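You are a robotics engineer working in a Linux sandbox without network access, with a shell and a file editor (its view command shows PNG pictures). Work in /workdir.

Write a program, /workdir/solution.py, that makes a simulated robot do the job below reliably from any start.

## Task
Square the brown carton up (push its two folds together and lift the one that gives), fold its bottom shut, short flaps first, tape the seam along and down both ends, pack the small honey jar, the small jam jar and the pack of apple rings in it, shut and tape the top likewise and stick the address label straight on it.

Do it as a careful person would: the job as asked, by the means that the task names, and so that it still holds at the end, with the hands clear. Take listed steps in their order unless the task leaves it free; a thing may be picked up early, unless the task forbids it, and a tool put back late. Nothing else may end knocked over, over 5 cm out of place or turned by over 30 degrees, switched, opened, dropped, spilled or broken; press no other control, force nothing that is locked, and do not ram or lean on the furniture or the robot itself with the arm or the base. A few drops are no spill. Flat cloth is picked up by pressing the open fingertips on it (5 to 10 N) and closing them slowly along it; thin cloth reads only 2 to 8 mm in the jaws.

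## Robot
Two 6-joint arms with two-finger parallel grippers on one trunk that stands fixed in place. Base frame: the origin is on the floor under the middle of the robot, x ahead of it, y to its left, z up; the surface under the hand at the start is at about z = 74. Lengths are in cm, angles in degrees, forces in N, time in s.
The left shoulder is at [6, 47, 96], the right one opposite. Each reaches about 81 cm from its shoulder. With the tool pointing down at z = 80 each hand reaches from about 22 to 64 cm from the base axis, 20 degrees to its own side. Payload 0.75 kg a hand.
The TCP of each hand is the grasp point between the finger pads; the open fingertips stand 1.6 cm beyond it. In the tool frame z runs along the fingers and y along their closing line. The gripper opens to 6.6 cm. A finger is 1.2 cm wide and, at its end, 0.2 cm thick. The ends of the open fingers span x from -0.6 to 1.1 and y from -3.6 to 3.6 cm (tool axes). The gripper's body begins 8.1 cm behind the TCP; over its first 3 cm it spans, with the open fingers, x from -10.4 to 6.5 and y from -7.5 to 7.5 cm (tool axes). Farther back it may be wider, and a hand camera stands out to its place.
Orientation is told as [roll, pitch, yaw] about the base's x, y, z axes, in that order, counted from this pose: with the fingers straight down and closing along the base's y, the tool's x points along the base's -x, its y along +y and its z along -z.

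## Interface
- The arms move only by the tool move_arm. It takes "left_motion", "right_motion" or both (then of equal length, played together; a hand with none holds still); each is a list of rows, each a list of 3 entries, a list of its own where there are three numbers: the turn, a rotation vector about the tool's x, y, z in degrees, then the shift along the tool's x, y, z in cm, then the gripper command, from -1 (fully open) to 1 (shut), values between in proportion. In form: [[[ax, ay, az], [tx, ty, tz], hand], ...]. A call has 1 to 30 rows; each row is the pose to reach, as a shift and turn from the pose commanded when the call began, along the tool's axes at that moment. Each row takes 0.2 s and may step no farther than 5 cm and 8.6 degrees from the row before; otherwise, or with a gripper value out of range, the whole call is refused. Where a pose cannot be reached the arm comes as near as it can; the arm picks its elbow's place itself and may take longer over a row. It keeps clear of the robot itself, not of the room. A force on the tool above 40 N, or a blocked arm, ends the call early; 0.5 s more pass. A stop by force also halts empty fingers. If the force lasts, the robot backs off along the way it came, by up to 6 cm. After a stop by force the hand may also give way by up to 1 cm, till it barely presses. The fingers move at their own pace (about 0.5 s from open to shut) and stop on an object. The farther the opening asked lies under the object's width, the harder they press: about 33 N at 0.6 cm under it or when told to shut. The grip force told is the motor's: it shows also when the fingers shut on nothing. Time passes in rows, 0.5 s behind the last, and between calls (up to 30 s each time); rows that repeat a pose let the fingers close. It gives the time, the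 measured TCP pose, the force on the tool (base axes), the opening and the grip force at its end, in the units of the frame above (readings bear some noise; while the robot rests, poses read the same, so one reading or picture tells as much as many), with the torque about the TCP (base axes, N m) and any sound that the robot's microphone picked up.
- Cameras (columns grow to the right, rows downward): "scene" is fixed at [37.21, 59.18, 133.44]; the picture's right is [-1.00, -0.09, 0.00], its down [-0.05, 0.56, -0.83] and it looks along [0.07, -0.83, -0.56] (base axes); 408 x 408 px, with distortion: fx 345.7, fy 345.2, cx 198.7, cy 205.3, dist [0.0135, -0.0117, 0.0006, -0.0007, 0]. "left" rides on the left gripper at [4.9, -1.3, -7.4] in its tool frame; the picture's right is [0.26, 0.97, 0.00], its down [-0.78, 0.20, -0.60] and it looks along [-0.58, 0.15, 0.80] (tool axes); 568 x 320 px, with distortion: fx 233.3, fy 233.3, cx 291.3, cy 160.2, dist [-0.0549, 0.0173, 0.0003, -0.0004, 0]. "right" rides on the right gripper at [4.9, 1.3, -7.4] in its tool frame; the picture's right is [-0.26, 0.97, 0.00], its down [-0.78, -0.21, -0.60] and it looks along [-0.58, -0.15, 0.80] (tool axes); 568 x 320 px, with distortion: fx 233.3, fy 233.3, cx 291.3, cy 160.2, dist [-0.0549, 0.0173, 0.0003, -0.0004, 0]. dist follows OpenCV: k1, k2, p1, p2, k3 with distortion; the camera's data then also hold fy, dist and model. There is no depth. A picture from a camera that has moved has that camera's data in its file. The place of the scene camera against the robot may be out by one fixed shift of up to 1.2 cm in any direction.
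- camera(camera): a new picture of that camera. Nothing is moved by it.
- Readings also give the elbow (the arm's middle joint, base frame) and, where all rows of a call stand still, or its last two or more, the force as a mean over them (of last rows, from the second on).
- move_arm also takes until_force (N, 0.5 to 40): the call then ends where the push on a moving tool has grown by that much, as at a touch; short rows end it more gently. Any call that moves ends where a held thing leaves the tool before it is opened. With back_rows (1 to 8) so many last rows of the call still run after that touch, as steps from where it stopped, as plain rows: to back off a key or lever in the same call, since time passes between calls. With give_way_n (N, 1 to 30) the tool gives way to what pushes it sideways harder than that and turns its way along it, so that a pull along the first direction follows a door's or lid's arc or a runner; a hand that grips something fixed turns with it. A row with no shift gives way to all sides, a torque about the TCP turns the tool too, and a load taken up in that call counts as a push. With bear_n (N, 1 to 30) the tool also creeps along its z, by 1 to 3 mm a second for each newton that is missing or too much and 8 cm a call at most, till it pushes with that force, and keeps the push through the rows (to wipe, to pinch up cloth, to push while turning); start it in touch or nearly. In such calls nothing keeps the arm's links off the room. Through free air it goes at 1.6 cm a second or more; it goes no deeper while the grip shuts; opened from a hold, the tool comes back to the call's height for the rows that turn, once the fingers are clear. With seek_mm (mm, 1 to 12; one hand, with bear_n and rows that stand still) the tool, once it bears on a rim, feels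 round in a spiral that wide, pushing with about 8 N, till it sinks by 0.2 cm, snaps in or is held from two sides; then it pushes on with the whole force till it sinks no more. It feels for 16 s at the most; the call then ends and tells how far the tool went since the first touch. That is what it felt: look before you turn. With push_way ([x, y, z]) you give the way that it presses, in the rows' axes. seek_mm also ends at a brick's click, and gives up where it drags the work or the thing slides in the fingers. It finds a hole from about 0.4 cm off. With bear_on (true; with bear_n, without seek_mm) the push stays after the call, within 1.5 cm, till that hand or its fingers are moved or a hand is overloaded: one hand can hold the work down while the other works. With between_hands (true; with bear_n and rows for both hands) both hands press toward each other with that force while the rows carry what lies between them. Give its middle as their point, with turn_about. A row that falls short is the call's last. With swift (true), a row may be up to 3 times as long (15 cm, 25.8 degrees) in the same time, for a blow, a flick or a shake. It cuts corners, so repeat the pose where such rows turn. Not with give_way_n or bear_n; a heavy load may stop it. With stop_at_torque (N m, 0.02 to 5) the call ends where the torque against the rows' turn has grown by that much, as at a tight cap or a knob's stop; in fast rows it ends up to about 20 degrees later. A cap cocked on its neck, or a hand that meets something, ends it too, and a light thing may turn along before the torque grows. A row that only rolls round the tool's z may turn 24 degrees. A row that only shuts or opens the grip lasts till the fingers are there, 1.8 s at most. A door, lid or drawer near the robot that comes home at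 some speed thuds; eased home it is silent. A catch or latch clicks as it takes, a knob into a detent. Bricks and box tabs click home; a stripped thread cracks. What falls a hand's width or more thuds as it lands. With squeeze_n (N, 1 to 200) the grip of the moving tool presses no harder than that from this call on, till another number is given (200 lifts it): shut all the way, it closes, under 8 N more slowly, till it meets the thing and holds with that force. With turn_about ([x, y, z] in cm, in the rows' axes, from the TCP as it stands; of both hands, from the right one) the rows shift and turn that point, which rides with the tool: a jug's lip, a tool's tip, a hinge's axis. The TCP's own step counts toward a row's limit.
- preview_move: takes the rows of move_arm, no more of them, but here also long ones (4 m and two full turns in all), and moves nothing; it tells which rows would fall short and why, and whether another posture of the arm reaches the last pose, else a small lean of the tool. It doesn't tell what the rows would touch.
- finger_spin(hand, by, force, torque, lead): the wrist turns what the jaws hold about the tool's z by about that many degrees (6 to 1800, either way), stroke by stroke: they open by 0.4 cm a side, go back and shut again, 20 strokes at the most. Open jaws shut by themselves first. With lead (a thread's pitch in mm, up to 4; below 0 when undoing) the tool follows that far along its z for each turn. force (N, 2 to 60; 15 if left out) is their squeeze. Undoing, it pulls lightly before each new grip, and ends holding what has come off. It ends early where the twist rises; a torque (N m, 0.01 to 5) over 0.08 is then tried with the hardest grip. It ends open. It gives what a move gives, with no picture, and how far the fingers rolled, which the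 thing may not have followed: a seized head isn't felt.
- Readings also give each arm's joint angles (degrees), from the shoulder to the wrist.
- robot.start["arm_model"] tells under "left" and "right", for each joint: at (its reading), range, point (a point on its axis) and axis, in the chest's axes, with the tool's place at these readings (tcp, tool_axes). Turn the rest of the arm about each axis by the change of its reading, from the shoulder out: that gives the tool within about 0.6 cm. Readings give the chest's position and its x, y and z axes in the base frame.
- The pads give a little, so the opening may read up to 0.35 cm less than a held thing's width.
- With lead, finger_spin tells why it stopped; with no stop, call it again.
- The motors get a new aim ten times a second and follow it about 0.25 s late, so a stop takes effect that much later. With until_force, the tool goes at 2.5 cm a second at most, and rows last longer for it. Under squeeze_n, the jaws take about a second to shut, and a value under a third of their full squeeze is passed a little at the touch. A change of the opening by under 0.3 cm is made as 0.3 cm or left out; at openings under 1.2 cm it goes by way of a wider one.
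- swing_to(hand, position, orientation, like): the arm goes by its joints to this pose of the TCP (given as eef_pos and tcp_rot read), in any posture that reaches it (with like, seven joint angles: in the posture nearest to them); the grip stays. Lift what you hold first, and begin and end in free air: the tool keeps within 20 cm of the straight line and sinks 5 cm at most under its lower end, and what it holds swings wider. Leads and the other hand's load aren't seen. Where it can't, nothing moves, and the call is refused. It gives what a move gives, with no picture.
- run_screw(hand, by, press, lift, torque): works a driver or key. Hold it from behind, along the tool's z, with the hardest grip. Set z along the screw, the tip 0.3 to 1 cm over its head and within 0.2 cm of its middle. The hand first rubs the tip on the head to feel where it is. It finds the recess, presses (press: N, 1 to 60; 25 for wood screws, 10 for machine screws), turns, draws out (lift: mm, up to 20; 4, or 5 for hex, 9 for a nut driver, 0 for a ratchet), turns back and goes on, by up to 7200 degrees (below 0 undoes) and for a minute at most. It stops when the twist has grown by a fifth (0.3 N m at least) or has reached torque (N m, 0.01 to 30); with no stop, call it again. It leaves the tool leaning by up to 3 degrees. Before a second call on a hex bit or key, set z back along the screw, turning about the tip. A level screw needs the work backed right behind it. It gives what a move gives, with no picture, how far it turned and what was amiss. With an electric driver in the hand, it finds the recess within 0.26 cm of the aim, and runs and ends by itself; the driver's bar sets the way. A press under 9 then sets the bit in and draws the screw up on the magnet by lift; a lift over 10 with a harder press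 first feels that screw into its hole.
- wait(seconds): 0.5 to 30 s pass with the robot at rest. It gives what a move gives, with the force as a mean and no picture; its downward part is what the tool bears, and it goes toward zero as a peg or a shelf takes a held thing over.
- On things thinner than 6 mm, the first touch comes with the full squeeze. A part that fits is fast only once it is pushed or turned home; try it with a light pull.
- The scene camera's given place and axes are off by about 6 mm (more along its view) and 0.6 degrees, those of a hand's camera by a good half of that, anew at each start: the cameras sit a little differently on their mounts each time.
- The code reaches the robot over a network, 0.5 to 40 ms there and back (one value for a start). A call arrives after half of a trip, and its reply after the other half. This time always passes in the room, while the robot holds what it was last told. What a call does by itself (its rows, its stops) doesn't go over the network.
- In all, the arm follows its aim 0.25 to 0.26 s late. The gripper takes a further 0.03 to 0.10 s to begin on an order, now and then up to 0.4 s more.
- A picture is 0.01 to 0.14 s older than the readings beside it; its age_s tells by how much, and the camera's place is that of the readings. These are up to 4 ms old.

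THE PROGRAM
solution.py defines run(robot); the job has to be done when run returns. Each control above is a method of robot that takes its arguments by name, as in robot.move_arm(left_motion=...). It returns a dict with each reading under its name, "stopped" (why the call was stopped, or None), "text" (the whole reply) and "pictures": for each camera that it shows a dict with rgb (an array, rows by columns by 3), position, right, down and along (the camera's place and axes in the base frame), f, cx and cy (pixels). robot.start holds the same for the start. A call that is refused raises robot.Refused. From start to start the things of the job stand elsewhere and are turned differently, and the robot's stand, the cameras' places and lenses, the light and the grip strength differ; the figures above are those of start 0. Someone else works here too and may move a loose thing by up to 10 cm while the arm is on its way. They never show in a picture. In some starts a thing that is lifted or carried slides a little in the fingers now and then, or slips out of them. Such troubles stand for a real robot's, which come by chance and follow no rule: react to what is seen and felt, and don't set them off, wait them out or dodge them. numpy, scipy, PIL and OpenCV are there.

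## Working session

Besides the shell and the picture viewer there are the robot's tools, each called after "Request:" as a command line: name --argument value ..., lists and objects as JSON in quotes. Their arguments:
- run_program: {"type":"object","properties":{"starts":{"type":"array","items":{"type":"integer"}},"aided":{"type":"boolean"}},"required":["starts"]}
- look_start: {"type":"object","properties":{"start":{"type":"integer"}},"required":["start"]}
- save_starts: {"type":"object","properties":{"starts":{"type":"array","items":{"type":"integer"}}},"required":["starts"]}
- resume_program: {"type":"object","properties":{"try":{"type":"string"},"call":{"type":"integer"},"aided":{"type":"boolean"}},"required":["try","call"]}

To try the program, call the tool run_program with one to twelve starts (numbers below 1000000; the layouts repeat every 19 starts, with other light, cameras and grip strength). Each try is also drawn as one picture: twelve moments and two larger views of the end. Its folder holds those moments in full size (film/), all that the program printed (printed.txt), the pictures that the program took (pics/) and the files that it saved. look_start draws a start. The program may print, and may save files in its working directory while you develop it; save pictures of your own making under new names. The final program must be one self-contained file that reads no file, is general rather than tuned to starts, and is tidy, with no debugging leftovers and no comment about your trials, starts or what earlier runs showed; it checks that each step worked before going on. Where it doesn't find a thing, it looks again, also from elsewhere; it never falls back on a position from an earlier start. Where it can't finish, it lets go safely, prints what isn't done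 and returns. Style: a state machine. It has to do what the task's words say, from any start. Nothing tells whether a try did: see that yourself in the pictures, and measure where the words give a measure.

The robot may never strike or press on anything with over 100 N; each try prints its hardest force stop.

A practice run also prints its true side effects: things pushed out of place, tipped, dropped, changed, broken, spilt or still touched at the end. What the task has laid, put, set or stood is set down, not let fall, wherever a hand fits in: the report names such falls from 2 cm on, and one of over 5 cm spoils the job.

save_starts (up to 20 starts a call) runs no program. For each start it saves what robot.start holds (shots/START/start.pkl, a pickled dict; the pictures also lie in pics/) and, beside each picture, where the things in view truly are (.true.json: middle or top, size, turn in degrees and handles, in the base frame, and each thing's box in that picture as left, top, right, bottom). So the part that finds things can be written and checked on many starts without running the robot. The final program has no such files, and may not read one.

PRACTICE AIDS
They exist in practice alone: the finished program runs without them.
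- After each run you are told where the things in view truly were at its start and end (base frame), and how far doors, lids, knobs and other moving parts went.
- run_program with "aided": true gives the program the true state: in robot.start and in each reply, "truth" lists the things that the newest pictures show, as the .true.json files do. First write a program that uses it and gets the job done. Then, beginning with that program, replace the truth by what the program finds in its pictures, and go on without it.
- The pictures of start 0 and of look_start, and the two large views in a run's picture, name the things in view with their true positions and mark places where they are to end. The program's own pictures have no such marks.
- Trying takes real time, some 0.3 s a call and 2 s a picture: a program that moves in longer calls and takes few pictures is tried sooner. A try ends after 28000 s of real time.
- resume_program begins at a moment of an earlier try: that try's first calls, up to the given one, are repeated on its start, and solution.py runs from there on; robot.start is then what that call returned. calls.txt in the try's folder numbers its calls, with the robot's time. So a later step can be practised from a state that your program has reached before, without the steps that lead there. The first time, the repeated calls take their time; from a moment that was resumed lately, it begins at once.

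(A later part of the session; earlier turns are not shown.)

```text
truly, at the start (base frame, cm): brown carton middle [44.7, -8.0, 74.2], turned -107.0 degrees; small honey jar middle [31.6, 25.7, 78.2], turned 45.0 degrees; brown carton inside top [40.7, -6.8, 81.3], turned -107.0 degrees; small jam jar middle [36.8, 20.5, 78.2], turned 45.0 degrees; pack of apple rings middle [42.0, 15.3, 78.3], turned 45.0 degrees; address label middle [57.9, 17.6, 81.5], turned -91.0 degrees; brown carton back bottom flap middle [32.6, -18.9, 75.1], turned to 0.0 degrees (shut 90.0, open 0.0); brown carton front bottom flap middle [36.7, -5.5, 74.2], turned to 0.0 degrees (shut 90.0, open 0.0); brown carton left bottom flap middle [37.9, -2.8, 74.8], turned to 0.0 degrees (shut 90.0, open 0.0); farm goods board middle [36.8, 20.5, 74.4], turned 45.0 degrees; brown carton right bottom flap middle [32.1, -21.9, 74.4], turned to -0.0 degrees (shut 90.0, open 0.0); brown carton back wall middle [40.6, -21.4, 75.1], turned to 178.0 degrees (shut 90.0, open 0.0); brown carton left wall middle [45.6, -5.1, 74.8], turned to 2.0 degrees (shut 90.0, open 0.0); brown carton right wall middle [39.7, -24.3, 74.4], turned to 2.0 degrees (shut 90.0, open 0.0); brown carton back top flap middle [48.6, -23.8, 75.1], turned to 0.0 degrees (shut 90.0, open 0.0); brown carton left top flap middle [53.2, -7.4, 74.8], turned to 0.0 degrees (shut 90.0, open 0.0)
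truly, at the end (base frame, cm): brown carton middle [45.6, -12.9, 79.0], turned -49.0 degrees; address label middle [42.7, -15.6, 84.0], turned -139.0 degrees; farm goods board middle [36.8, 20.5, 74.4], turned 45.0 degrees; label feeder middle [61.4, 17.5, 77.7], turned -91.0 degrees; brown carton left top flap middle [35.9, -12.7, 83.4], turned to 90.0 degrees (shut 90.0, open 0.0); brown carton front top flap middle [42.9, -15.3, 83.8], turned to 90.3 degrees (shut 90.0, open 0.0); brown carton left wall middle [33.5, -10.0, 79.0], turned to 89.5 degrees (shut 90.0, open 0.0); brown carton back top flap middle [37.5, -20.1, 83.8], turned to 90.2 degrees (shut 90.0, open 0.0); brown carton right top flap middle [44.5, -22.7, 83.4], turned to 90.0 degrees (shut 90.0, open 0.0)
truly, parts that move: brown carton back bottom flap turns from 90 (shut) to 0 (open) degrees: 0 at the start, -1.7 to 90.4 on the way, 90 at the end; brown carton front bottom flap turns from 90 (shut) to 0 (open) degrees: 0 at the start, -0.4 to 90.4 on the way, 90 at the end; brown carton left bottom flap turns from 90 (shut) to 0 (open) degrees: 0 at the start, -0.1 to 102.9 on the way, 89.7 at the end; brown carton right bottom flap turns from 90 (shut) to 0 (open) degrees: -0 at the start, -0.3 to 102.5 on the way, 89.7 at the end; brown carton back wall turns from 90 (shut) to 0 (open) degrees: 178 at the start, 45 to 178 on the way, 90.5 at the end; brown carton left wall turns from 90 (shut) to 0 (open) degrees: 2 at the start, 2 to 135 on the way, 89.5 at the end; brown carton right wall turns from 90 (shut) to 0 (open) degrees: 2 at the start, 2 to 135 on the way, 89.5 at the end; brown carton back top flap turns from 90 (shut) to 0 (open) degrees: 0 at the start, 0 to 90.4 on the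 way, 90.2 at the end

start 204: the program ran to its end; ended at 1301 s after 857 calls; force stops 1, the hardest at 46 N; side effects: none; picture: runs/076_start204/film.png
truly, at the start (base frame, cm): small honey jar middle [43.7, 7.9, 78.2], turned -118.0 degrees; brown carton inside top [47.7, -9.1, 81.3], turned -116.0 degrees; small jam jar middle [37.3, 11.4, 78.2], turned -118.0 degrees; pack of apple rings middle [30.8, 14.9, 78.3], turned -118.0 degrees; address label middle [54.2, 8.3, 81.5], turned -81.0 degrees; brown carton back bottom flap middle [37.8, -19.8, 75.1], turned to 0.0 degrees (shut 90.0, open 0.0); brown carton right bottom flap middle [36.9, -22.7, 74.4], turned to -0.0 degrees (shut 90.0, open 0.0); brown carton front bottom flap middle [44.0, -7.3, 74.2], turned to 0.0 degrees (shut 90.0, open 0.0); farm goods board middle [37.3, 11.4, 74.4], turned -118.0 degrees; brown carton left bottom flap middle [45.7, -4.7, 74.8], turned to 0.0 degrees (shut 90.0, open 0.0); brown carton back wall middle [45.4, -23.5, 75.1], turned to 178.0 degrees (shut 90.0, open 0.0); brown carton right wall middle [44.0, -26.2, 74.4], turned to 2.0 degrees (shut 90.0, open 0.0); brown carton left wall middle [52.8, -8.2, 74.8], turned to 2.0 degrees (shut 90.0, open 0.0); brown carton back top flap middle [52.9, -27.2, 75.1], turned to 0.0 degrees (shut 90.0, open 0.0); brown carton right top flap middle [51.2, -29.7, 74.4], turned to -0.0 degrees (shut 90.0, open 0.0); brown carton front top flap middle [59.1, -14.6, 74.2], turned to 0.0 degrees (shut 90.0, open 0.0)
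truly, at the end (base frame, cm): brown carton middle [45.2, -13.2, 79.0], turned -50.0 degrees; address label middle [42.2, -15.7, 84.0], turned -139.0 degrees; farm goods board middle [33.8, 13.0, 74.4], turned -129.0 degrees; label feeder middle [57.7, 8.9, 77.7], turned -81.0 degrees; brown carton left top flap middle [35.4, -12.7, 83.4], turned to 90.0 degrees (shut 90.0, open 0.0); brown carton left wall middle [33.1, -10.0, 79.0], turned to 89.5 degrees (shut 90.0, open 0.0); brown carton front top flap middle [42.4, -15.4, 83.8], turned to 90.3 degrees (shut 90.0, open 0.0); brown carton right top flap middle [43.9, -22.9, 83.4], turned to 90.0 degrees (shut 90.0, open 0.0); brown carton back top flap middle [36.9, -20.1, 83.8], turned to 90.2 degrees (shut 90.0, open 0.0); red tape gun middle [44.9, -45.9, 76.9], turned 18.0 degrees; brown carton right wall middle [46.2, -25.6, 79.0], turned to 89.5 degrees (shut 90.0, open 0.0); brown carton back wall middle [34.2, -22.4, 79.0], turned to 90.5 degrees (shut 90.0, open 0.0)
truly, parts that move: brown carton back bottom flap turns from 90 (shut) to 0 (open) degrees: 0 at the start, -1.4 to 90.3 on the way, 90 at the end; brown carton right bottom flap turns from 90 (shut) to 0 (open) degrees: -0 at the start, -0.2 to 103.9 on the way, 89.7 at the end; brown carton front bottom flap turns from 90 (shut) to 0 (open) degrees: 0 at the start, 0 to 90.4 on the way, 90 at the end; brown carton left bottom flap turns from 90 (shut) to 0 (open) degrees: 0 at the start, -0.1 to 101.5 on the way, 89.7 at the end; brown carton back wall turns from 90 (shut) to 0 (open) degrees: 178 at the start, 45 to 178 on the way, 90.5 at the end; brown carton right wall turns from 90 (shut) to 0 (open) degrees: 2 at the start, 2 to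 135 on the way, 89.5 at the end; brown carton left wall turns from 90 (shut) to 0 (open) degrees: 2 at the start, 2 to 135 on the way, 89.5 at the end; brown carton back top flap turns from 90 (shut) to 0 (open) degrees: 0 at the start, -0.1 to 90.4 on the way, 90.2 at the end

start 205: the program ran to its end; ended at 1207 s after 755 calls; force stops 0; side effects: none; picture: runs/076_start205/film.png
truly, at the start (base frame, cm): brown carton middle [40.4, -7.7, 74.2], turned -78.0 degrees; small honey jar middle [31.3, 22.5, 78.2], turned 41.0 degrees; brown carton inside top [36.3, -8.6, 81.3], turned -78.0 degrees; small jam jar middle [36.1, 17.0, 78.2], turned 41.0 degrees; pack of apple rings middle [40.9, 11.4, 78.3], turned 41.0 degrees; address label middle [52.4, 13.4, 81.5], turned -80.0 degrees; brown carton left bottom flap middle [32.0, -6.4, 74.8], turned to 0.0 degrees (shut 90.0, open 0.0); brown carton front bottom flap middle [32.2, -9.5, 74.2], turned to 0.0 degrees (shut 90.0, open 0.0); brown carton left wall middle [39.8, -4.8, 74.8], turned to 2.0 degrees (shut 90.0, open 0.0); brown carton back bottom flap middle [35.1, -23.1, 75.1], turned to 0.0 degrees (shut 90.0, open 0.0); farm goods board middle [36.1, 17.0, 74.4], turned 41.0 degrees; brown carton right bottom flap middle [36.2, -26.0, 74.4], turned to -0.0 degrees (shut 90.0, open 0.0); brown carton back wall middle [43.3, -21.4, 75.1], turned to 178.0 degrees (shut 90.0, open 0.0); brown carton left top flap middle [47.6, -3.1, 74.8], turned to 0.0 degrees (shut 90.0, open 0.0); brown carton right wall middle [44.0, -24.3, 74.4], turned to 2.0 degrees (shut 90.0, open 0.0); brown carton front top flap middle [48.6, -5.9, 74.2], turned to 0.0 degrees (shut 90.0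, open 0.0)
truly, at the end (base frame, cm): brown carton middle [44.5, -12.6, 79.0], turned -50.0 degrees; address label middle [41.4, -15.2, 84.0], turned -139.0 degrees; label feeder middle [55.9, 13.9, 77.7], turned -80.0 degrees; farm goods board middle [36.1, 17.0, 74.4], turned 41.0 degrees; brown carton left top flap middle [34.8, -12.3, 83.4], turned to 90.0 degrees (shut 90.0, open 0.0); brown carton front top flap middle [41.8, -15.0, 83.8], turned to 90.3 degrees (shut 90.0, open 0.0); brown carton left wall middle [32.5, -9.6, 79.0], turned to 89.6 degrees (shut 90.0, open 0.0); brown carton back top flap middle [36.4, -19.7, 83.8], turned to 90.2 degrees (shut 90.0, open 0.0); brown carton right top flap middle [43.4, -22.4, 83.4], turned to 90.0 degrees (shut 90.0, open 0.0); red tape gun middle [41.4, -46.3, 76.9], turned 17.0 degrees; brown carton right wall middle [45.7, -25.1, 79.0], turned to 89.6 degrees (shut 90.0, open 0.0)
truly, parts that move: brown carton left bottom flap turns from 90 (shut) to 0 (open) degrees: 0 at the start, -0.1 to 101.7 on the way, 89.7 at the end; brown carton front bottom flap turns from 90 (shut) to 0 (open) degrees: 0 at the start, 0 to 90.4 on the way, 90.1 at the end; brown carton left wall turns from 90 (shut) to 0 (open) degrees: 2 at the start, 2 to 135 on the way, 89.6 at the end; brown carton back bottom flap turns from 90 (shut) to 0 (open) degrees: 0 at the start, -1.5 to 90.3 on the way, 90 at the end; brown carton right bottom flap turns from 90 (shut) to 0 (open) degrees: -0 at the start, -0.2 to 102.1 on the way, 89.8 at the end; brown carton back wall turns from 90 (shut) to 0 (open) degrees: 178 at the start, 45 to 178 on the way, 90.4 at the end; brown carton left top flap turns from 90 (shut) to 0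 (open) degrees: 0 at the start, -1.7 to 102.1 on the way, 90 at the end; brown carton right wall turns from 90 (shut) to 0 (open) degrees: 2 at the start, 2 to 135 on the way, 89.6 at the end

start 206: the program ran to its end; ended at 1185 s after 751 calls; force stops 1, the hardest at 40 N; side effects: none; picture: runs/076_start206/film.png
truly, at the start (base frame, cm): brown carton middle [45.6, -17.1, 74.2], turned -91.0 degrees; small honey jar middle [36.3, 13.1, 78.2], turned -11.0 degrees; brown carton inside top [41.3, -17.1, 81.3], turned -91.0 degrees; small jam jar middle [34.9, 6.0, 78.2], turned -11.0 degrees; pack of apple rings middle [33.4, -1.3, 78.3], turned -11.0 degrees; address label middle [49.5, 7.3, 81.5], turned -78.0 degrees; farm goods board middle [34.9, 6.0, 74.4], turned -11.0 degrees; brown carton left bottom flap middle [37.6, -14.0, 74.8], turned to 0.0 degrees (shut 90.0, open 0.0); brown carton front bottom flap middle [37.2, -17.0, 74.2], turned to 0.0 degrees (shut 90.0, open 0.0); label feeder middle [52.9, 8.1, 77.7], turned -78.0 degrees; brown carton back bottom flap middle [37.0, -31.0, 75.1], turned to 0.0 degrees (shut 90.0, open 0.0); brown carton left wall middle [45.6, -14.1, 74.8], turned to 2.0 degrees (shut 90.0, open 0.0); brown carton back wall middle [45.4, -31.1, 75.1], turned to 178.0 degrees (shut 90.0, open 0.0); brown carton left top flap middle [53.6, -14.2, 74.8], turned to 0.0 degrees (shut 90.0, open 0.0); brown carton front top flap middle [53.9, -17.2, 74.2], turned to 0.0 degrees (shut 90.0, open 0.0); brown carton back top flap middle [53.7, -31.2, 75.1], turned to 0.0 degrees (shut 90.0, open 0.0)
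truly, at the end (base frame, cm): brown carton middle [44.4, -15.0, 79.0], turned -46.0 degrees; address label middle [41.7, -17.8, 84.0], turned -137.0 degrees; brown carton right top flap middle [43.9, -24.9, 83.4], turned to 90.0 degrees (shut 90.0, open 0.0); brown carton back top flap middle [36.8, -22.6, 83.8], turned to 90.2 degrees (shut 90.0, open 0.0); brown carton right wall middle [46.4, -27.4, 79.0], turned to 89.4 degrees (shut 90.0, open 0.0); brown carton back wall middle [34.2, -25.1, 79.0], turned to 90.6 degrees (shut 90.0, open 0.0); brown carton front top flap middle [41.9, -17.5, 83.8], turned to 90.3 degrees (shut 90.0, open 0.0); red tape gun middle [44.5, -53.2, 76.9], turned 16.0 degrees; brown carton left top flap middle [34.7, -15.3, 83.4], turned to 90.0 degrees (shut 90.0, open 0.0); brown carton left wall middle [32.2, -12.8, 79.0], turned to 89.4 degrees (shut 90.0, open 0.0); label feeder middle [52.9, 8.1, 77.7], turned -78.0 degrees
truly, parts that move: brown carton left bottom flap turns from 90 (shut) to 0 (open) degrees: 0 at the start, 0 to 103.3 on the way, 89.7 at the end; brown carton front bottom flap turns from 90 (shut) to 0 (open) degrees: 0 at the start, 0 to 90.4 on the way, 90 at the end; brown carton back bottom flap turns from 90 (shut) to 0 (open) degrees: 0 at the start, -1.5 to 90.3 on the way, 90.2 at the end; brown carton left wall turns from 90 (shut) to 0 (open) degrees: 2 at the start, 2 to 135 on the way, 89.4 at the end; brown carton back wall turns from 90 (shut) to 0 (open) degrees: 178 at the start, 45 to 178 on the way, 90.6 at the end; brown carton left top flap turns from 90 (shut) to 0 (open) degrees: 0 at the start, -1 to 102.4 on the way, 90 at the end; brown carton front top flap turns from 90 (shut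) to 0 (open) degrees: 0 at the start, -0.8 to 90.3 on the way, 90.3 at the end; brown carton back top flap turns from 90 (shut) to 0 (open) degrees: 0 at the start, -1.3 to 90.4 on the way, 90.2 at the end

start 207: the program ran to its end; ended at 1192 s after 787 calls; force stops 1, the hardest at 40 N; side effects: none; picture: runs/076_start207/film.png
truly, at the start (base frame, cm): brown carton middle [49.9, -20.9, 74.2], turned -85.0 degrees; small honey jar middle [44.7, 1.9, 78.2], turned -175.0 degrees; brown carton inside top [45.7, -21.2, 81.3], turned -85.0 degrees; small jam jar middle [44.0, 9.2, 78.2], turned -175.0 degrees; pack of apple rings middle [43.3, 16.6, 78.3], turned -175.0 degrees; address label middle [60.8, 9.0, 81.5], turned -95.0 degrees; brown carton left bottom flap middle [41.7, -18.6, 74.8], turned to 0.0 degrees (shut 90.0, open 0.0); brown carton front bottom flap middle [41.5, -21.6, 74.2], turned to 0.0 degrees (shut 90.0, open 0.0); brown carton back bottom flap middle [42.8, -35.6, 75.1], turned to 0.0 degrees (shut 90.0, open 0.0); brown carton left wall middle [49.6, -17.9, 74.8], turned to 2.0 degrees (shut 90.0, open 0.0); brown carton right bottom flap middle [43.5, -38.5, 74.4], turned to -0.0 degrees (shut 90.0, open 0.0); brown carton back wall middle [51.2, -34.8, 75.1], turned to 178.0 degrees (shut 90.0, open 0.0); farm goods board middle [44.0, 9.2, 74.4], turned -175.0 degrees; brown carton left top flap middle [57.6, -17.1, 74.8], turned to 0.0 degrees (shut 90.0, open 0.0); brown carton front top flap middle [58.2, -20.1, 74.2], turned to 0.0 degrees (shut 90.0, open 0.0); brown carton back top flap middle [59.5, -34.0, 75.1], turned to 0.0 degrees (shut 90.0, open 0.0)
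truly, at the end (base frame, cm): brown carton middle [45.4, -13.4, 79.0], turned -50.0 degrees; address label middle [42.5, -15.9, 84.0], turned -138.0 degrees; farm goods board middle [44.0, 9.2, 74.4], turned -174.0 degrees; brown carton left top flap middle [35.6, -13.1, 83.4], turned to 90.0 degrees (shut 90.0, open 0.0); label feeder middle [64.3, 8.7, 77.7], turned -95.0 degrees; brown carton front top flap middle [42.6, -15.7, 83.8], turned to 90.3 degrees (shut 90.0, open 0.0); brown carton left wall middle [33.3, -10.4, 79.0], turned to 89.5 degrees (shut 90.0, open 0.0); brown carton back top flap middle [37.2, -20.5, 83.8], turned to 90.2 degrees (shut 90.0, open 0.0); brown carton right top flap middle [44.2, -23.2, 83.4], turned to 90.0 degrees (shut 90.0, open 0.0)
truly, parts that move: brown carton left bottom flap turns from 90 (shut) to 0 (open) degrees: 0 at the start, 0 to 102 on the way, 89.7 at the end; brown carton front bottom flap turns from 90 (shut) to 0 (open) degrees: 0 at the start, 0 to 90.4 on the way, 90 at the end; brown carton back bottom flap turns from 90 (shut) to 0 (open) degrees: 0 at the start, -1.5 to 90.3 on the way, 90.2 at the end; brown carton left wall turns from 90 (shut) to 0 (open) degrees: 2 at the start, 2 to 135 on the way, 89.5 at the end; brown carton right bottom flap turns from 90 (shut) to 0 (open) degrees: -0 at the start, -0.1 to 102.7 on the way, 89.8 at the end; brown carton back wall turns from 90 (shut) to 0 (open) degrees: 178 at the start, 45 to 178 on the way, 90.5 at the end; brown carton left top flap turns from 90 (shut) to 0 (open) degrees: 0 at the start, -2.4 to 102.4 on the way, 90 at the end; brown carton front top flap turns from 90 (shut) to 0 (open) degrees: 0 at the start, -1.2 to 90.4 on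 the way, 90.3 at the end

start 208: the program ran to its end; ended at 1141 s after 733 calls; force stops 1, the hardest at 40 N; side effects: none; picture: runs/076_start208/film.png
truly, at the start (base frame, cm): brown carton middle [45.4, -8.2, 74.2], turned -89.0 degrees; small honey jar middle [47.6, 20.8, 78.2], turned -74.0 degrees; brown carton inside top [41.2, -8.2, 81.3], turned -89.0 degrees; small jam jar middle [40.6, 18.8, 78.2], turned -74.0 degrees; pack of apple rings middle [33.5, 16.8, 78.3], turned -74.0 degrees; address label middle [57.8, 16.4, 81.5], turned -90.0 degrees; brown carton left bottom flap middle [37.3, -5.3, 74.8], turned to 0.0 degrees (shut 90.0, open 0.0); brown carton front bottom flap middle [37.0, -8.3, 74.2], turned to 0.0 degrees (shut 90.0, open 0.0); brown carton back bottom flap middle [37.1, -22.3, 75.1], turned to 0.0 degrees (shut 90.0, open 0.0); farm goods board middle [40.6, 18.8, 74.4], turned -74.0 degrees; brown carton left wall middle [45.3, -5.2, 74.8], turned to 2.0 degrees (shut 90.0, open 0.0); brown carton back wall middle [45.5, -22.2, 75.1], turned to 178.0 degrees (shut 90.0, open 0.0); brown carton left top flap middle [53.3, -5.1, 74.8], turned to 0.0 degrees (shut 90.0, open 0.0); brown carton front top flap middle [53.7, -8.1, 74.2], turned to 0.0 degrees (shut 90.0, open 0.0); brown carton back top flap middle [53.9, -22.1, 75.1], turned to 0.0 degrees (shut 90.0, open 0.0); label feeder middle [61.3, 16.4, 77.7], turned -90.0 degrees
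truly, at the end (base frame, cm): brown carton middle [45.2, -13.2, 79.0], turned -50.0 degrees; address label middle [42.1, -16.0, 84.0], turned -140.0 degrees; farm goods board middle [40.6, 18.8, 74.4], turned -74.0 degrees; red tape gun middle [46.3, -42.2, 76.9], turned -10.0 degrees; brown carton right top flap middle [44.0, -23.0, 83.4], turned to 90.0 degrees (shut 90.0, open 0.0); brown carton back top flap middle [37.0, -20.3, 83.8], turned to 90.2 degrees (shut 90.0, open 0.0); label feeder middle [61.3, 16.4, 77.7], turned -90.0 degrees; brown carton back wall middle [34.3, -22.6, 79.0], turned to 90.4 degrees (shut 90.0, open 0.0); brown carton right wall middle [46.3, -25.7, 79.0], turned to 89.6 degrees (shut 90.0, open 0.0); brown carton left top flap middle [35.5, -12.8, 83.4], turned to 90.0 degrees (shut 90.0, open 0.0); brown carton front top flap middle [42.5, -15.6, 83.8], turned to 90.3 degrees (shut 90.0, open 0.0); brown carton left wall middle [33.2, -10.1, 79.0], turned to 89.6 degrees (shut 90.0, open 0.0)
truly, parts that move: brown carton left bottom flap turns from 90 (shut) to 0 (open) degrees: 0 at the start, -0.1 to 100.4 on the way, 89.7 at the end; brown carton front bottom flap turns from 90 (shut) to 0 (open) degrees: 0 at the start, 0 to 90.4 on the way, 90 at the end; brown carton back bottom flap turns from 90 (shut) to 0 (open) degrees: 0 at the start, -1.5 to 90.3 on the way, 90 at the end; brown carton left wall turns from 90 (shut) to 0 (open) degrees: 2 at the start, 2 to 135 on the way, 89.6 at the end; brown carton back wall turns from 90 (shut) to 0 (open) degrees: 178 at the start, 45 to 178 on the way, 90.4 at the end; brown carton left top flap turns from 90 (shut) to 0 (open) degrees: 0 at the start, -0.9 to 101.3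 on the way, 90 at the end; brown carton front top flap turns from 90 (shut) to 0 (open) degrees: 0 at the start, -0.1 to 90.4 on the way, 90.3 at the end; brown carton back top flap turns from 90 (shut) to 0 (open) degrees: 0 at the start, -0.5 to 90.4 on the way, 90.2 at the end

start 209: the program ran to its end; ended at 1153 s after 720 calls; force stops 0; side effects: none; picture: runs/076_start209/film.png
truly, at the start (base frame, cm): brown carton middle [49.7, -12.4, 74.2], turned -120.0 degrees; small honey jar middle [46.4, 12.6, 78.2], turned -84.0 degrees; brown carton inside top [46.1, -10.3, 81.3], turned -120.0 degrees; small jam jar middle [39.1, 11.8, 78.2], turned -84.0 degrees; pack of apple rings middle [31.8, 11.1, 78.3], turned -84.0 degrees; address label middle [58.0, 11.1, 81.5], turned -87.0 degrees; brown carton back bottom flap middle [35.5, -20.3, 75.1], turned to 0.0 degrees (shut 90.0, open 0.0); brown carton right bottom flap middle [34.3, -23.1, 74.4], turned to -0.0 degrees (shut 90.0, open 0.0); brown carton front bottom flap middle [42.5, -8.2, 74.2], turned to 0.0 degrees (shut 90.0, open 0.0); brown carton back wall middle [42.8, -24.5, 75.1], turned to 178.0 degrees (shut 90.0, open 0.0); brown carton left bottom flap middle [44.3, -5.8, 74.8], turned to 0.0 degrees (shut 90.0, open 0.0); farm goods board middle [39.1, 11.8, 74.4], turned -84.0 degrees; brown carton left wall middle [51.2, -9.8, 74.8], turned to 2.0 degrees (shut 90.0, open 0.0); brown carton back top flap middle [50.0, -28.7, 75.1], turned to 0.0 degrees (shut 90.0, open 0.0); brown carton front top flap middle [57.0, -16.6, 74.2], turned to 0.0 degrees (shut 90.0, open 0.0); brown carton left top flap middle [58.2, -13.8, 74.8], turned to 0.0 degrees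 (shut 90.0, open 0.0)
truly, at the end (base frame, cm): brown carton middle [44.5, -13.5, 79.0], turned -50.0 degrees; address label middle [41.4, -16.0, 84.0], turned -140.0 degrees; brown carton right top flap middle [43.2, -23.2, 83.4], turned to 89.9 degrees (shut 90.0, open 0.0); brown carton back top flap middle [36.2, -20.4, 83.8], turned to 90.2 degrees (shut 90.0, open 0.0); brown carton right wall middle [45.5, -25.9, 79.0], turned to 89.6 degrees (shut 90.0, open 0.0); red tape gun middle [44.3, -48.1, 76.9], turned 6.0 degrees; brown carton back wall middle [33.5, -22.7, 79.0], turned to 90.4 degrees (shut 90.0, open 0.0); brown carton front top flap middle [41.7, -15.8, 83.8], turned to 90.3 degrees (shut 90.0, open 0.0); farm goods board middle [39.1, 11.8, 74.4], turned -84.0 degrees; brown carton left top flap middle [34.8, -13.0, 83.4], turned to 89.9 degrees (shut 90.0, open 0.0); label feeder middle [61.5, 11.3, 77.7], turned -87.0 degrees; brown carton left wall middle [32.5, -10.3, 79.0], turned to 89.6 degrees (shut 90.0, open 0.0)
truly, parts that move: brown carton back bottom flap turns from 90 (shut) to 0 (open) degrees: 0 at the start, -2 to 90.3 on the way, 90.1 at the end; brown carton right bottom flap turns from 90 (shut) to 0 (open) degrees: -0 at the start, -0.1 to 103.9 on the way, 89.7 at the end; brown carton front bottom flap turns from 90 (shut) to 0 (open) degrees: 0 at the start, 0 to 90.4 on the way, 90.1 at the end; brown carton back wall turns from 90 (shut) to 0 (open) degrees: 178 at the start, 45 to 178 on the way, 90.4 at the end; brown carton left bottom flap turns from 90 (shut) to 0 (open) degrees: 0 at the start, -0.1 to 100 on the way, 89.8 at the end; brown carton left wall turns from 90 (shut) to 0 (open) degrees: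 2 at the start, 2 to 135 on the way, 89.6 at the end; brown carton back top flap turns from 90 (shut) to 0 (open) degrees: 0 at the start, -0.3 to 90.4 on the way, 90.2 at the end; brown carton front top flap turns from 90 (shut) to 0 (open) degrees: 0 at the start, -0.6 to 90.4 on the way, 90.3 at the end

start 210: the program ran to its end; ended at 1268 s after 822 calls; force stops 1, the hardest at 42 N; side effects: none; picture: runs/076_start210/film.png
truly, at the start (base frame, cm): brown carton middle [49.2, -13.9, 74.2], turned -112.0 degrees; small honey jar middle [34.6, 4.4, 78.2], turned -168.0 degrees; brown carton inside top [45.3, -12.3, 81.3], turned -112.0 degrees; small jam jar middle [33.1, 11.5, 78.2], turned -168.0 degrees; pack of apple rings middle [31.5, 18.7, 78.3], turned -168.0 degrees; address label middle [53.9, 9.0, 81.5], turned -63.0 degrees; brown carton front bottom flap middle [41.5, -10.7, 74.2], turned to 0.0 degrees (shut 90.0, open 0.0); brown carton back bottom flap middle [36.2, -23.7, 75.1], turned to 0.0 degrees (shut 90.0, open 0.0); brown carton left bottom flap middle [43.0, -8.1, 74.8], turned to 0.0 degrees (shut 90.0, open 0.0); brown carton back wall middle [43.9, -26.8, 75.1], turned to 178.0 degrees (shut 90.0, open 0.0); brown carton left wall middle [50.4, -11.1, 74.8], turned to 2.0 degrees (shut 90.0, open 0.0); farm goods board middle [33.1, 11.5, 74.4], turned -168.0 degrees; brown carton left top flap middle [57.8, -14.1, 74.8], turned to 0.0 degrees (shut 90.0, open 0.0); brown carton front top flap middle [57.0, -17.1, 74.2], turned to 0.0 degrees (shut 90.0, open 0.0); brown carton back top flap middle [51.7, -30.0, 75.1], turned to 0.0 degrees (shut 90.0, open 0.0); label feeder middle [57.0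, 10.6, 77.7], turned -63.0 degrees
truly, at the end (base frame, cm): brown carton middle [45.2, -13.5, 79.0], turned -51.0 degrees; address label middle [42.1, -16.1, 84.0], turned -139.0 degrees; brown carton right top flap middle [43.8, -23.2, 83.4], turned to 89.9 degrees (shut 90.0, open 0.0); brown carton back top flap middle [36.9, -20.4, 83.8], turned to 90.2 degrees (shut 90.0, open 0.0); red tape gun middle [44.4, -46.3, 76.9], turned 5.0 degrees; brown carton right wall middle [46.1, -26.0, 79.0], turned to 89.6 degrees (shut 90.0, open 0.0); brown carton back wall middle [34.1, -22.6, 79.0], turned to 90.4 degrees (shut 90.0, open 0.0); brown carton front top flap middle [42.5, -15.8, 83.8], turned to 90.3 degrees (shut 90.0, open 0.0); brown carton left top flap middle [35.5, -12.9, 83.4], turned to 89.9 degrees (shut 90.0, open 0.0); brown carton left wall middle [33.3, -10.2, 79.0], turned to 89.6 degrees (shut 90.0, open 0.0); farm goods board middle [33.2, 11.4, 74.4], turned -168.0 degrees
truly, parts that move: brown carton front bottom flap turns from 90 (shut) to 0 (open) degrees: 0 at the start, 0 to 90.4 on the way, 90.2 at the end; brown carton back bottom flap turns from 90 (shut) to 0 (open) degrees: 0 at the start, -1.4 to 90.3 on the way, 90.2 at the end; brown carton left bottom flap turns from 90 (shut) to 0 (open) degrees: 0 at the start, -0.1 to 102.5 on the way, 89.8 at the end; brown carton back wall turns from 90 (shut) to 0 (open) degrees: 178 at the start, 45 to 178 on the way, 90.4 at the end; brown carton left wall turns from 90 (shut) to 0 (open) degrees: 2 at the start, 2 to 135 on the way, 89.6 at the end; brown carton left top flap turns from 90 (shut) to 0 (open) degrees: 0 at the start, -3.6 to 101.4 on the way, 89.9 at the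 end; brown carton front top flap turns from 90 (shut) to 0 (open) degrees: 0 at the start, -0.8 to 90.4 on the way, 90.3 at the end; brown carton back top flap turns from 90 (shut) to 0 (open) degrees: 0 at the start, -0.6 to 90.4 on the way, 90.2 at the end

start 211: the program ran to its end; ended at 1404 s after 873 calls; force stops 1, the hardest at 42 N; side effects: none; picture: runs/076_start211/film.png
truly, at the start (base frame, cm): small honey jar middle [46.8, 2.5, 78.2], turned -99.0 degrees; brown carton inside top [46.1, -19.0, 81.3], turned -117.0 degrees; small jam jar middle [39.6, 3.6, 78.2], turned -99.0 degrees; pack of apple rings middle [32.3, 4.8, 78.3], turned -99.0 degrees; address label middle [56.6, -0.8, 81.5], turned -88.0 degrees; farm goods board middle [39.6, 3.6, 74.4], turned -99.0 degrees; brown carton back bottom flap middle [35.9, -29.5, 75.1], turned to 0.0 degrees (shut 90.0, open 0.0); brown carton front bottom flap middle [42.3, -17.1, 74.2], turned to 0.0 degrees (shut 90.0, open 0.0); brown carton left bottom flap middle [44.1, -14.6, 74.8], turned to 0.0 degrees (shut 90.0, open 0.0); brown carton right bottom flap middle [34.9, -32.4, 74.4], turned to -0.0 degrees (shut 90.0, open 0.0); brown carton back wall middle [43.4, -33.4, 75.1], turned to 178.0 degrees (shut 90.0, open 0.0); brown carton left wall middle [51.2, -18.3, 74.8], turned to 2.0 degrees (shut 90.0, open 0.0); brown carton right wall middle [42.0, -36.1, 74.4], turned to 2.0 degrees (shut 90.0, open 0.0); label feeder middle [60.1, -0.6, 77.7], turned -88.0 degrees; brown carton left top flap middle [58.3, -22.0, 74.8], turned to 0.0 degrees (shut 90.0, open 0.0); brown carton back top flap middle [50.8, -37.2, 75.1], turned to 0.0 degrees (shut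 90.0, open 0.0)
truly, at the end (base frame, cm): brown carton middle [36.0, -11.2, 85.9], turned -96.0 degrees; small honey jar middle [47.0, 3.0, 78.2], turned -99.0 degrees; brown carton inside top [43.2, -12.0, 90.1], turned -96.0 degrees; small jam jar middle [39.7, 4.1, 78.2], turned -98.0 degrees; pack of apple rings middle [32.4, 5.2, 78.3], turned -98.0 degrees; address label middle [56.6, -0.8, 81.5], turned -88.0 degrees; brown carton left bottom flap middle [43.9, -5.4, 90.5], turned to 86.9 degrees (shut 90.0, open 0.0); brown carton left wall middle [44.3, -1.9, 85.9], turned to 89.9 degrees (shut 90.0, open 0.0); brown carton right bottom flap middle [42.4, -18.6, 90.5], turned to 86.9 degrees (shut 90.0, open 0.0); brown carton back bottom flap middle [47.5, -12.5, 92.9], turned to 51.9 degrees (shut 90.0, open 0.0); brown carton right wall middle [42.1, -22.1, 85.9], turned to 89.9 degrees (shut 90.0, open 0.0); brown carton front bottom flap middle [38.8, -11.5, 92.9], turned to 51.9 degrees (shut 90.0, open 0.0); red tape gun middle [57.5, -47.4, 78.9], turned 81.0 degrees; brown carton back wall middle [50.3, -12.8, 85.9], turned to 90.1 degrees (shut 90.0, open 0.0); brown carton left top flap middle [44.3, -2.0, 77.9], turned to 1.5 degrees (shut 90.0, open 0.0); farm goods board middle [39.7, 4.2, 74.4], turned -98.0 degrees
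truly, parts that move: brown carton back bottom flap turns from 90 (shut) to 0 (open) degrees: 0 at the start, -1.4 to 90.3 on the way, 51.9 at the end; brown carton front bottom flap turns from 90 (shut) to 0 (open) degrees: 0 at the start, 0 to 90.4 on the way, 51.9 at the end; brown carton left bottom flap turns from 90 (shut) to 0 (open) degrees: 0 at the start, -0.1 to 101.8 on the way, 86.9 at the end; brown carton right bottom flap turns from 90 (shut) to 0 (open) degrees: -0 at the start, -0.3 to 104.3 on the way, 86.9 at the end; brown carton back wall turns from 90 (shut) to 0 (open) degrees: 178 at the start, 45 to 178 on the way, 90.1 at the end; brown carton left wall turns from 90 (shut) to 0 (open) degrees: 2 at the start, 2 to 135 on the way, 89.9 at the end; brown carton right wall turns from 90 (shut) to 0 (open) degrees: 2 at the start, 2 to 135 on the way, 89.9 at the end; brown carton left top flap turns from 90 (shut) to 0 (open) degrees: 0 at the start, 0 to 3.4 on the way, 1.5 at the end
```

```bash
cd /workdir; for s in 200 202 203 204 205 206 207 208 209 210; do echo "== $s"; grep -E '^>>|!!|check_tape>|label\(|ERR|LOST|TILT' runs/076_start$s/full.txt | grep -v 'The label lies' | sed -e 's/; the commanded pose.*//' -e 's/true([^)]*)([^)]*)//' | cut -c1-135; done
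```

```text
== 200
363 14m check_tape>assess (46 53 62 61 61 59 60 58 56 57 56 59 45 42)
  !! 439 put_in:2071 row 5 (right hand): the held thing left the tool
>> put_in: stopped in row 5 (right hand): the held thing left the tool
443 17m assess>take_stock LOST honey
731 28m check_tape>assess (30 41 64 61 62 60 59 59 59 58 54 54 32 31)
786 30m check_label>assess label(-0.1 0.0 -0.1) yaw0.4 
== 202
  !! 170 align:1565 row 7 (right hand):  at 44 N
>> align: stopped in row 7 (right hand): the force on the tool passed its limit at 44 N (the readings are from after the stop)
  !! 207 square:1624 row 22 (left hand):  at 43 N
399 15m check_tape>assess (71 70 60 56 56 55 56 56 55 57 54 58 35 32)
730 29m check_tape>assess (46 49 61 60 58 58 57 57 57 57 56 56 34 29)
786 31m check_label>assess label(-0.0 -0.1 -0.1) yaw0.4 
== 203
  !! 197 swing_to refused it found no way there; nothing moved
379 15m check_tape>assess (46 48 63 58 58 58 58 55 59 55 54 59 32 29)
406 16m assess>take_stock LOST jam 
736 28m check_tape>assess (18 24 64 63 57 58 57 57 54 55 48 43 25 19)
795 31m check_label>assess label(0.1 -0.1 -0.0) yaw-0.0 
== 204
176 6m assess>take_stock LOST pack,jam,honey true(43.6 -18.5 -54.7 2.0)
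195 6m take_stock>assess ERR board(3.7 -1.8 12.9)
  !! 236 square:1624 row 20 (left hand):  at 46 N
429 16m check_tape>assess (40 49 62 59 59 56 60 58 57 54 45 45 23 20)
632 22m assess>fold_short  ERR(0.1 0.1 -0.1 -0.0)(-0 2 -56 1 1)
651 22m assess>fold_short  ERR(0.0 0.1 -0.2 -0.0)(-0 2 -59 1 1)
800 30m check_tape>assess (14 22 66 61 61 59 60 60 60 57 54 48 31 27)
857 32m check_label>assess label(0.1 -0.1 -0.1) yaw1.2 
== 205
365 15m check_tape>assess (43 52 56 55 55 54 55 55 55 54 51 49 26 21)
697 28m check_tape>assess (19 25 56 54 53 54 55 55 55 55 53 49 31 28)
755 31m check_label>assess label(-0.2 -0.1 -0.1) yaw0.6 
== 206
  !! 182 square:1624 row 21 (left hand):  at 40 N
381 15m check_tape>assess (54 50 66 64 64 63 62 62 62 60 60 59 38 34)
694 27m check_tape>assess (24 32 64 61 60 59 61 59 58 58 54 57 32 28)
751 30m check_label>assess label(0.0 -0.0 -0.2) yaw-1.0 
== 207
  !! 208 square:1624 row 23 (left hand):  at 40 N
398 15m check_tape>assess (59 58 65 60 61 60 57 57 58 56 54 49 30 26)
  !! 410 turn_over:1950 row 10 (left hand): the arm was blocked (hand on something outside)
  !! 411 turn_over:1950 row 5 (left hand): the arm was blocked (hand on something outside)
  !! 412 turn_over:1950 row 8 (left hand): the arm was blocked (hand on something outside)
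729 28m check_tape>assess (38 42 63 59 57 57 58 57 57 57 57 57 38 35)
787 30m check_label>assess label(-0.0 0.1 -0.1) yaw1.4 
== 208
  !! 149 square:1624 row 8 (left hand):  at 40 N
345 13m check_tape>assess (43 47 64 61 61 60 59 57 54 52 48 42 23 21)
675 26m check_tape>assess (23 28 60 57 55 55 55 57 57 56 57 55 38 34)
733 29m check_label>assess label(-0.0 -0.2 -0.2) yaw-0.3 
== 209
337 14m check_tape>assess (55 66 61 60 60 60 59 59 55 55 53 49 26 20)
663 27m check_tape>assess (30 40 61 57 59 58 58 55 55 57 56 55 38 34)
720 29m check_label>assess label(-0.1 -0.0 -0.1) yaw0.3 
== 210
  !! 267 overbend:1639 row 25 (right hand):  at 42 N
453 17m check_tape>assess (68 65 68 65 63 65 64 62 64 61 62 60 47 47)
638 23m assess>fold_short  ERR(0.1 -0.1 0.0 -0.0)(-0 1 -16 0 -1)
656 23m assess>fold_far_long  ERR(0.1 -0.1 -0.0 -0.1)(-0 1 -17 0 -2)
766 30m check_tape>assess (37 50 67 66 66 62 64 64 64 62 63 63 37 35)
822 33m check_label>assess label(-0.1 -0.2 -0.1) yaw1.9 
```

```bash
cd /workdir; for s in 201 211; do echo "== $s"; grep -v '^   at' runs/076_start$s/full.txt | sed -e 's/; the commanded pose.*//' -e 's/(the readings are.*//' | cut -c1-125 | awk -v s=$s '(s==201 && NR<=62) || (s==211 && NR>18 && NR<=62)'; done
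```

```text
== 201
73 2m survey>take_stock off(-0.4 0.0 -0.0)
153 4m take_stock>assess
158 4m assess>align true(48.8 -7.6 -98.6 2.0)
158 4m align>clear_gun
169 5m clear_gun>assess
174 5m assess>align true(48.8 -7.6 -98.6 2.0)
     moved 183 brown carton (50 -1 74) (46 -6 74) -73.0 0
191 5m align>assess true(48.2 -13.2 -72.7 2.0) true(48.0 -13.9 -71.7 2.0)
     moved 192 red tape gun (46 -35 77) (46 -50 77) 21.0 0
196 6m assess>align true(47.7 -14.5 -71.1 2.0)
196 6m align>square
     moved 209 brown carton (46 -8 74) (47 -11 74) -72.0 2
209 6m square>overbend cf37/29(-0.6 -0.4 1.0 1.0) cf66/38(-0.0 0.4 0.0 -7.7) cf114/128(0.2 0.7 -0.6 -6.0)
222 7m overbend>assess cf139/138(0.2 0.6 0.2 -7.9)
     moved 223 brown carton (47 -11 74) (48 -15 74) -71.0 0
227 7m assess>stand_up true(50.0 -21.8 -71.1 91.4)
245 8m stand_up>assess
     moved 246 brown carton (48 -15 74) (33 -20 86) -50.0 90
250 8m assess>fold_short true(38.6 -16.3 -50.0)(96 0 -0 0 0)
264 9m fold_short>assess
269 9m assess>fold_short true(38.1 -16.1 -52.3)(93 -2 57 0 0)
283 9m fold_short>assess
288 9m assess>fold_far_long true(38.6 -16.7 -52.5)(92 -2 57 -1 56)
306 10m fold_far_long>assess
     moved 307 brown carton (33 -21 86) (34 -22 86) -55.0 90
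311 10m assess>fold_near_long true(39.2 -18.1 -54.8)(88 48 85 -1 88)
325 11m fold_near_long>assess
330 11m assess>press_shut true(39.5 -18.2 -54.4)(90 47 86 47 86)
341 11m press_shut>take_gun true(39.5 -18.1 -54.4)(90 90 90 90 90)
352 12m take_gun>tape
     moved 354 red tape gun (46 -50 77) (56 -41 101) 124.0 91
372 14m tape>return_gun ..r.r...rrrr....rrrr.rr..r.rr..s.
385 15m return_gun>assess
390 15m assess>check_tape true(39.5 -18.1 -54.5)(90 90 90 90 90)
     moved 393 red tape gun (56 -41 101) (47 -35 77) 17.0 0
398 15m check_tape>assess (64 70 66 61 56 65 67 63 63 67 62 63 47 54)
403 15m assess>turn_over true(39.5 -18.1 -54.5)(90 90 90 90 90)
  !! 410 turn_over:1950 row 9 (left hand): the arm was blocked (hand on something outside)
  !! 411 turn_over:1950 row 5 (left hand): the arm was blocked (hand on something outside)
  !! 412 turn_over:1950 row 5 (left hand): the arm was blocked (hand on something outside)
  !! 413 turn_over:1950 row 5 (left hand): the arm was blocked (hand on something outside)
  !! 417 turn_over:1953 row 23 (right hand):  at 61 N
  !! 418 turn_over:1953 row 3 (right hand):  at 50 N
  !! 419 turn_over:1953 row 3 (right hand):  at 52 N
  !! 420 turn_over:1953 row 3 (right hand):  at 48 N
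  !! 421 turn_over:1953 row 2 (right hand):  at 59 N
  !! 422 turn_over:1953 row 2 (right hand):  at 48 N
>> turn_over: the move is cut short again and again
422 16m turn_over>recover cf55/42(0.1 0.0 0.0 -0.0)
427 16m recover>assess
     moved 428 brown carton (34 -22 86) (36 -23 86) -53.0 90
432 16m assess>turn_over true(41.1 -18.5 -52.9)(90 90 90 90 90)
  !! 439 turn_over:1950 row 10 (left hand): the arm was blocked (hand on something outside)
  !! 440 turn_over:1950 row 5 (left hand): the arm was blocked (hand on something outside)
  !! 441 turn_over:1950 row 7 (left hand): the arm was blocked (hand on something outside)
  !! 442 turn_over:1950 row 8 (left hand): the arm was blocked (hand on something outside)
  !! 446 turn_over:1953 row 24 (right hand):  at 56 N
  !! 447 turn_over:1953 row 3 (right hand):  at 69 N
  !! 448 turn_over:1953 row 3 (right hand):  at 60 N
  !! 449 turn_over:1953 row 2 (right hand):  at 58 N
  !! 450 turn_over:1953 row 2 (right hand):  at 48 N
  !! 451 turn_over:1953 row 2 (right hand):  at 61 N
== 211
220 8m assess>fold_short true(39.0 -16.8 -49.8)(90 0 -0 0 0)
233 8m fold_short>assess
238 9m assess>fold_short true(38.5 -16.5 -50.5)(92 0 59 0 0)
252 9m fold_short>assess
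257 9m assess>fold_far_long true(39.3 -17.2 -50.4)(92 0 58 0 57)
274 10m fold_far_long>assess
279 10m assess>fold_near_long true(40.0 -18.4 -51.2)(90 47 87 0 86)
293 11m fold_near_long>assess
298 11m assess>press_shut true(40.3 -18.2 -51.1)(90 46 86 47 86)
309 11m press_shut>take_gun true(40.2 -18.2 -51.1)(90 90 90 90 90)
321 12m take_gun>tape
     moved 323 red tape gun (45 -60 77) (58 -41 101) 129.0 90
  !! 335 tape:1828 row 10 (left hand): the held thing left the tool
>> tape: stopped in row 10 (left hand): the held thing left the tool
335 13m tape>recover ...........
335 13m recover>return_gun
349 14m return_gun>assess
     moved 350 brown carton (35 -23 86) (36 -11 86) -96.0 90
354 14m assess>check_tape true(43.1 -12.0 -95.8)(90 50 87 50 87)
>> check_tape: the tape is incomplete
362 14m check_tape>assess (1 1 6 2 3 8 0 0 3 3 4 4 1 1)
367 14m assess>take_stock LOST tape true(43.1 -12.0 -95.8)(90 50 87 50 87)
     moved 373 red tape gun (58 -41 101) (54 -58 77) 22.0 0
386 14m take_stock>assess ERR board(-0.3 -0.6 -1.1) ERR jam(-0.1 -0.6 0.0)
391 15m assess>press_shut true(43.1 -12.0 -95.8)(90 50 87 50 87)
402 15m press_shut>take_gun true(43.1 -11.9 -95.9)(90 90 90 90 90)
412 16m take_gun>tape
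     moved 414 red tape gun (54 -58 77) (40 -39 101) 84.0 90
  !! 417 tape:1817 row 6 (right hand): the held thing left the tool
>> tape: stopped in row 6 (right hand): the held thing left the tool
417 16m tape>recover ..
424 16m recover>assess
429 16m assess>fetch_gun true(43.2 -12.1 -96.5)(90 52 87 52 87)
     moved 434 red tape gun (40 -39 101) (43 -51 79) 121.0 90
471 18m fetch_gun>topple_gun
477 18m topple_gun>assess
482 18m assess>fetch_gun true(43.2 -12.1 -96.5)(90 52 87 52 87)
     moved 487 red tape gun (43 -51 79) (48 -48 79) 107.0 90
523 20m fetch_gun>topple_gun
528 20m topple_gun>assess
533 20m assess>fetch_gun true(43.2 -12.1 -96.5)(90 52 87 52 87)
     moved 541 red tape gun (48 -48 79) (53 -47 79) 94.0 90
574 22m fetch_gun>topple_gun
579 22m topple_gun>assess
```

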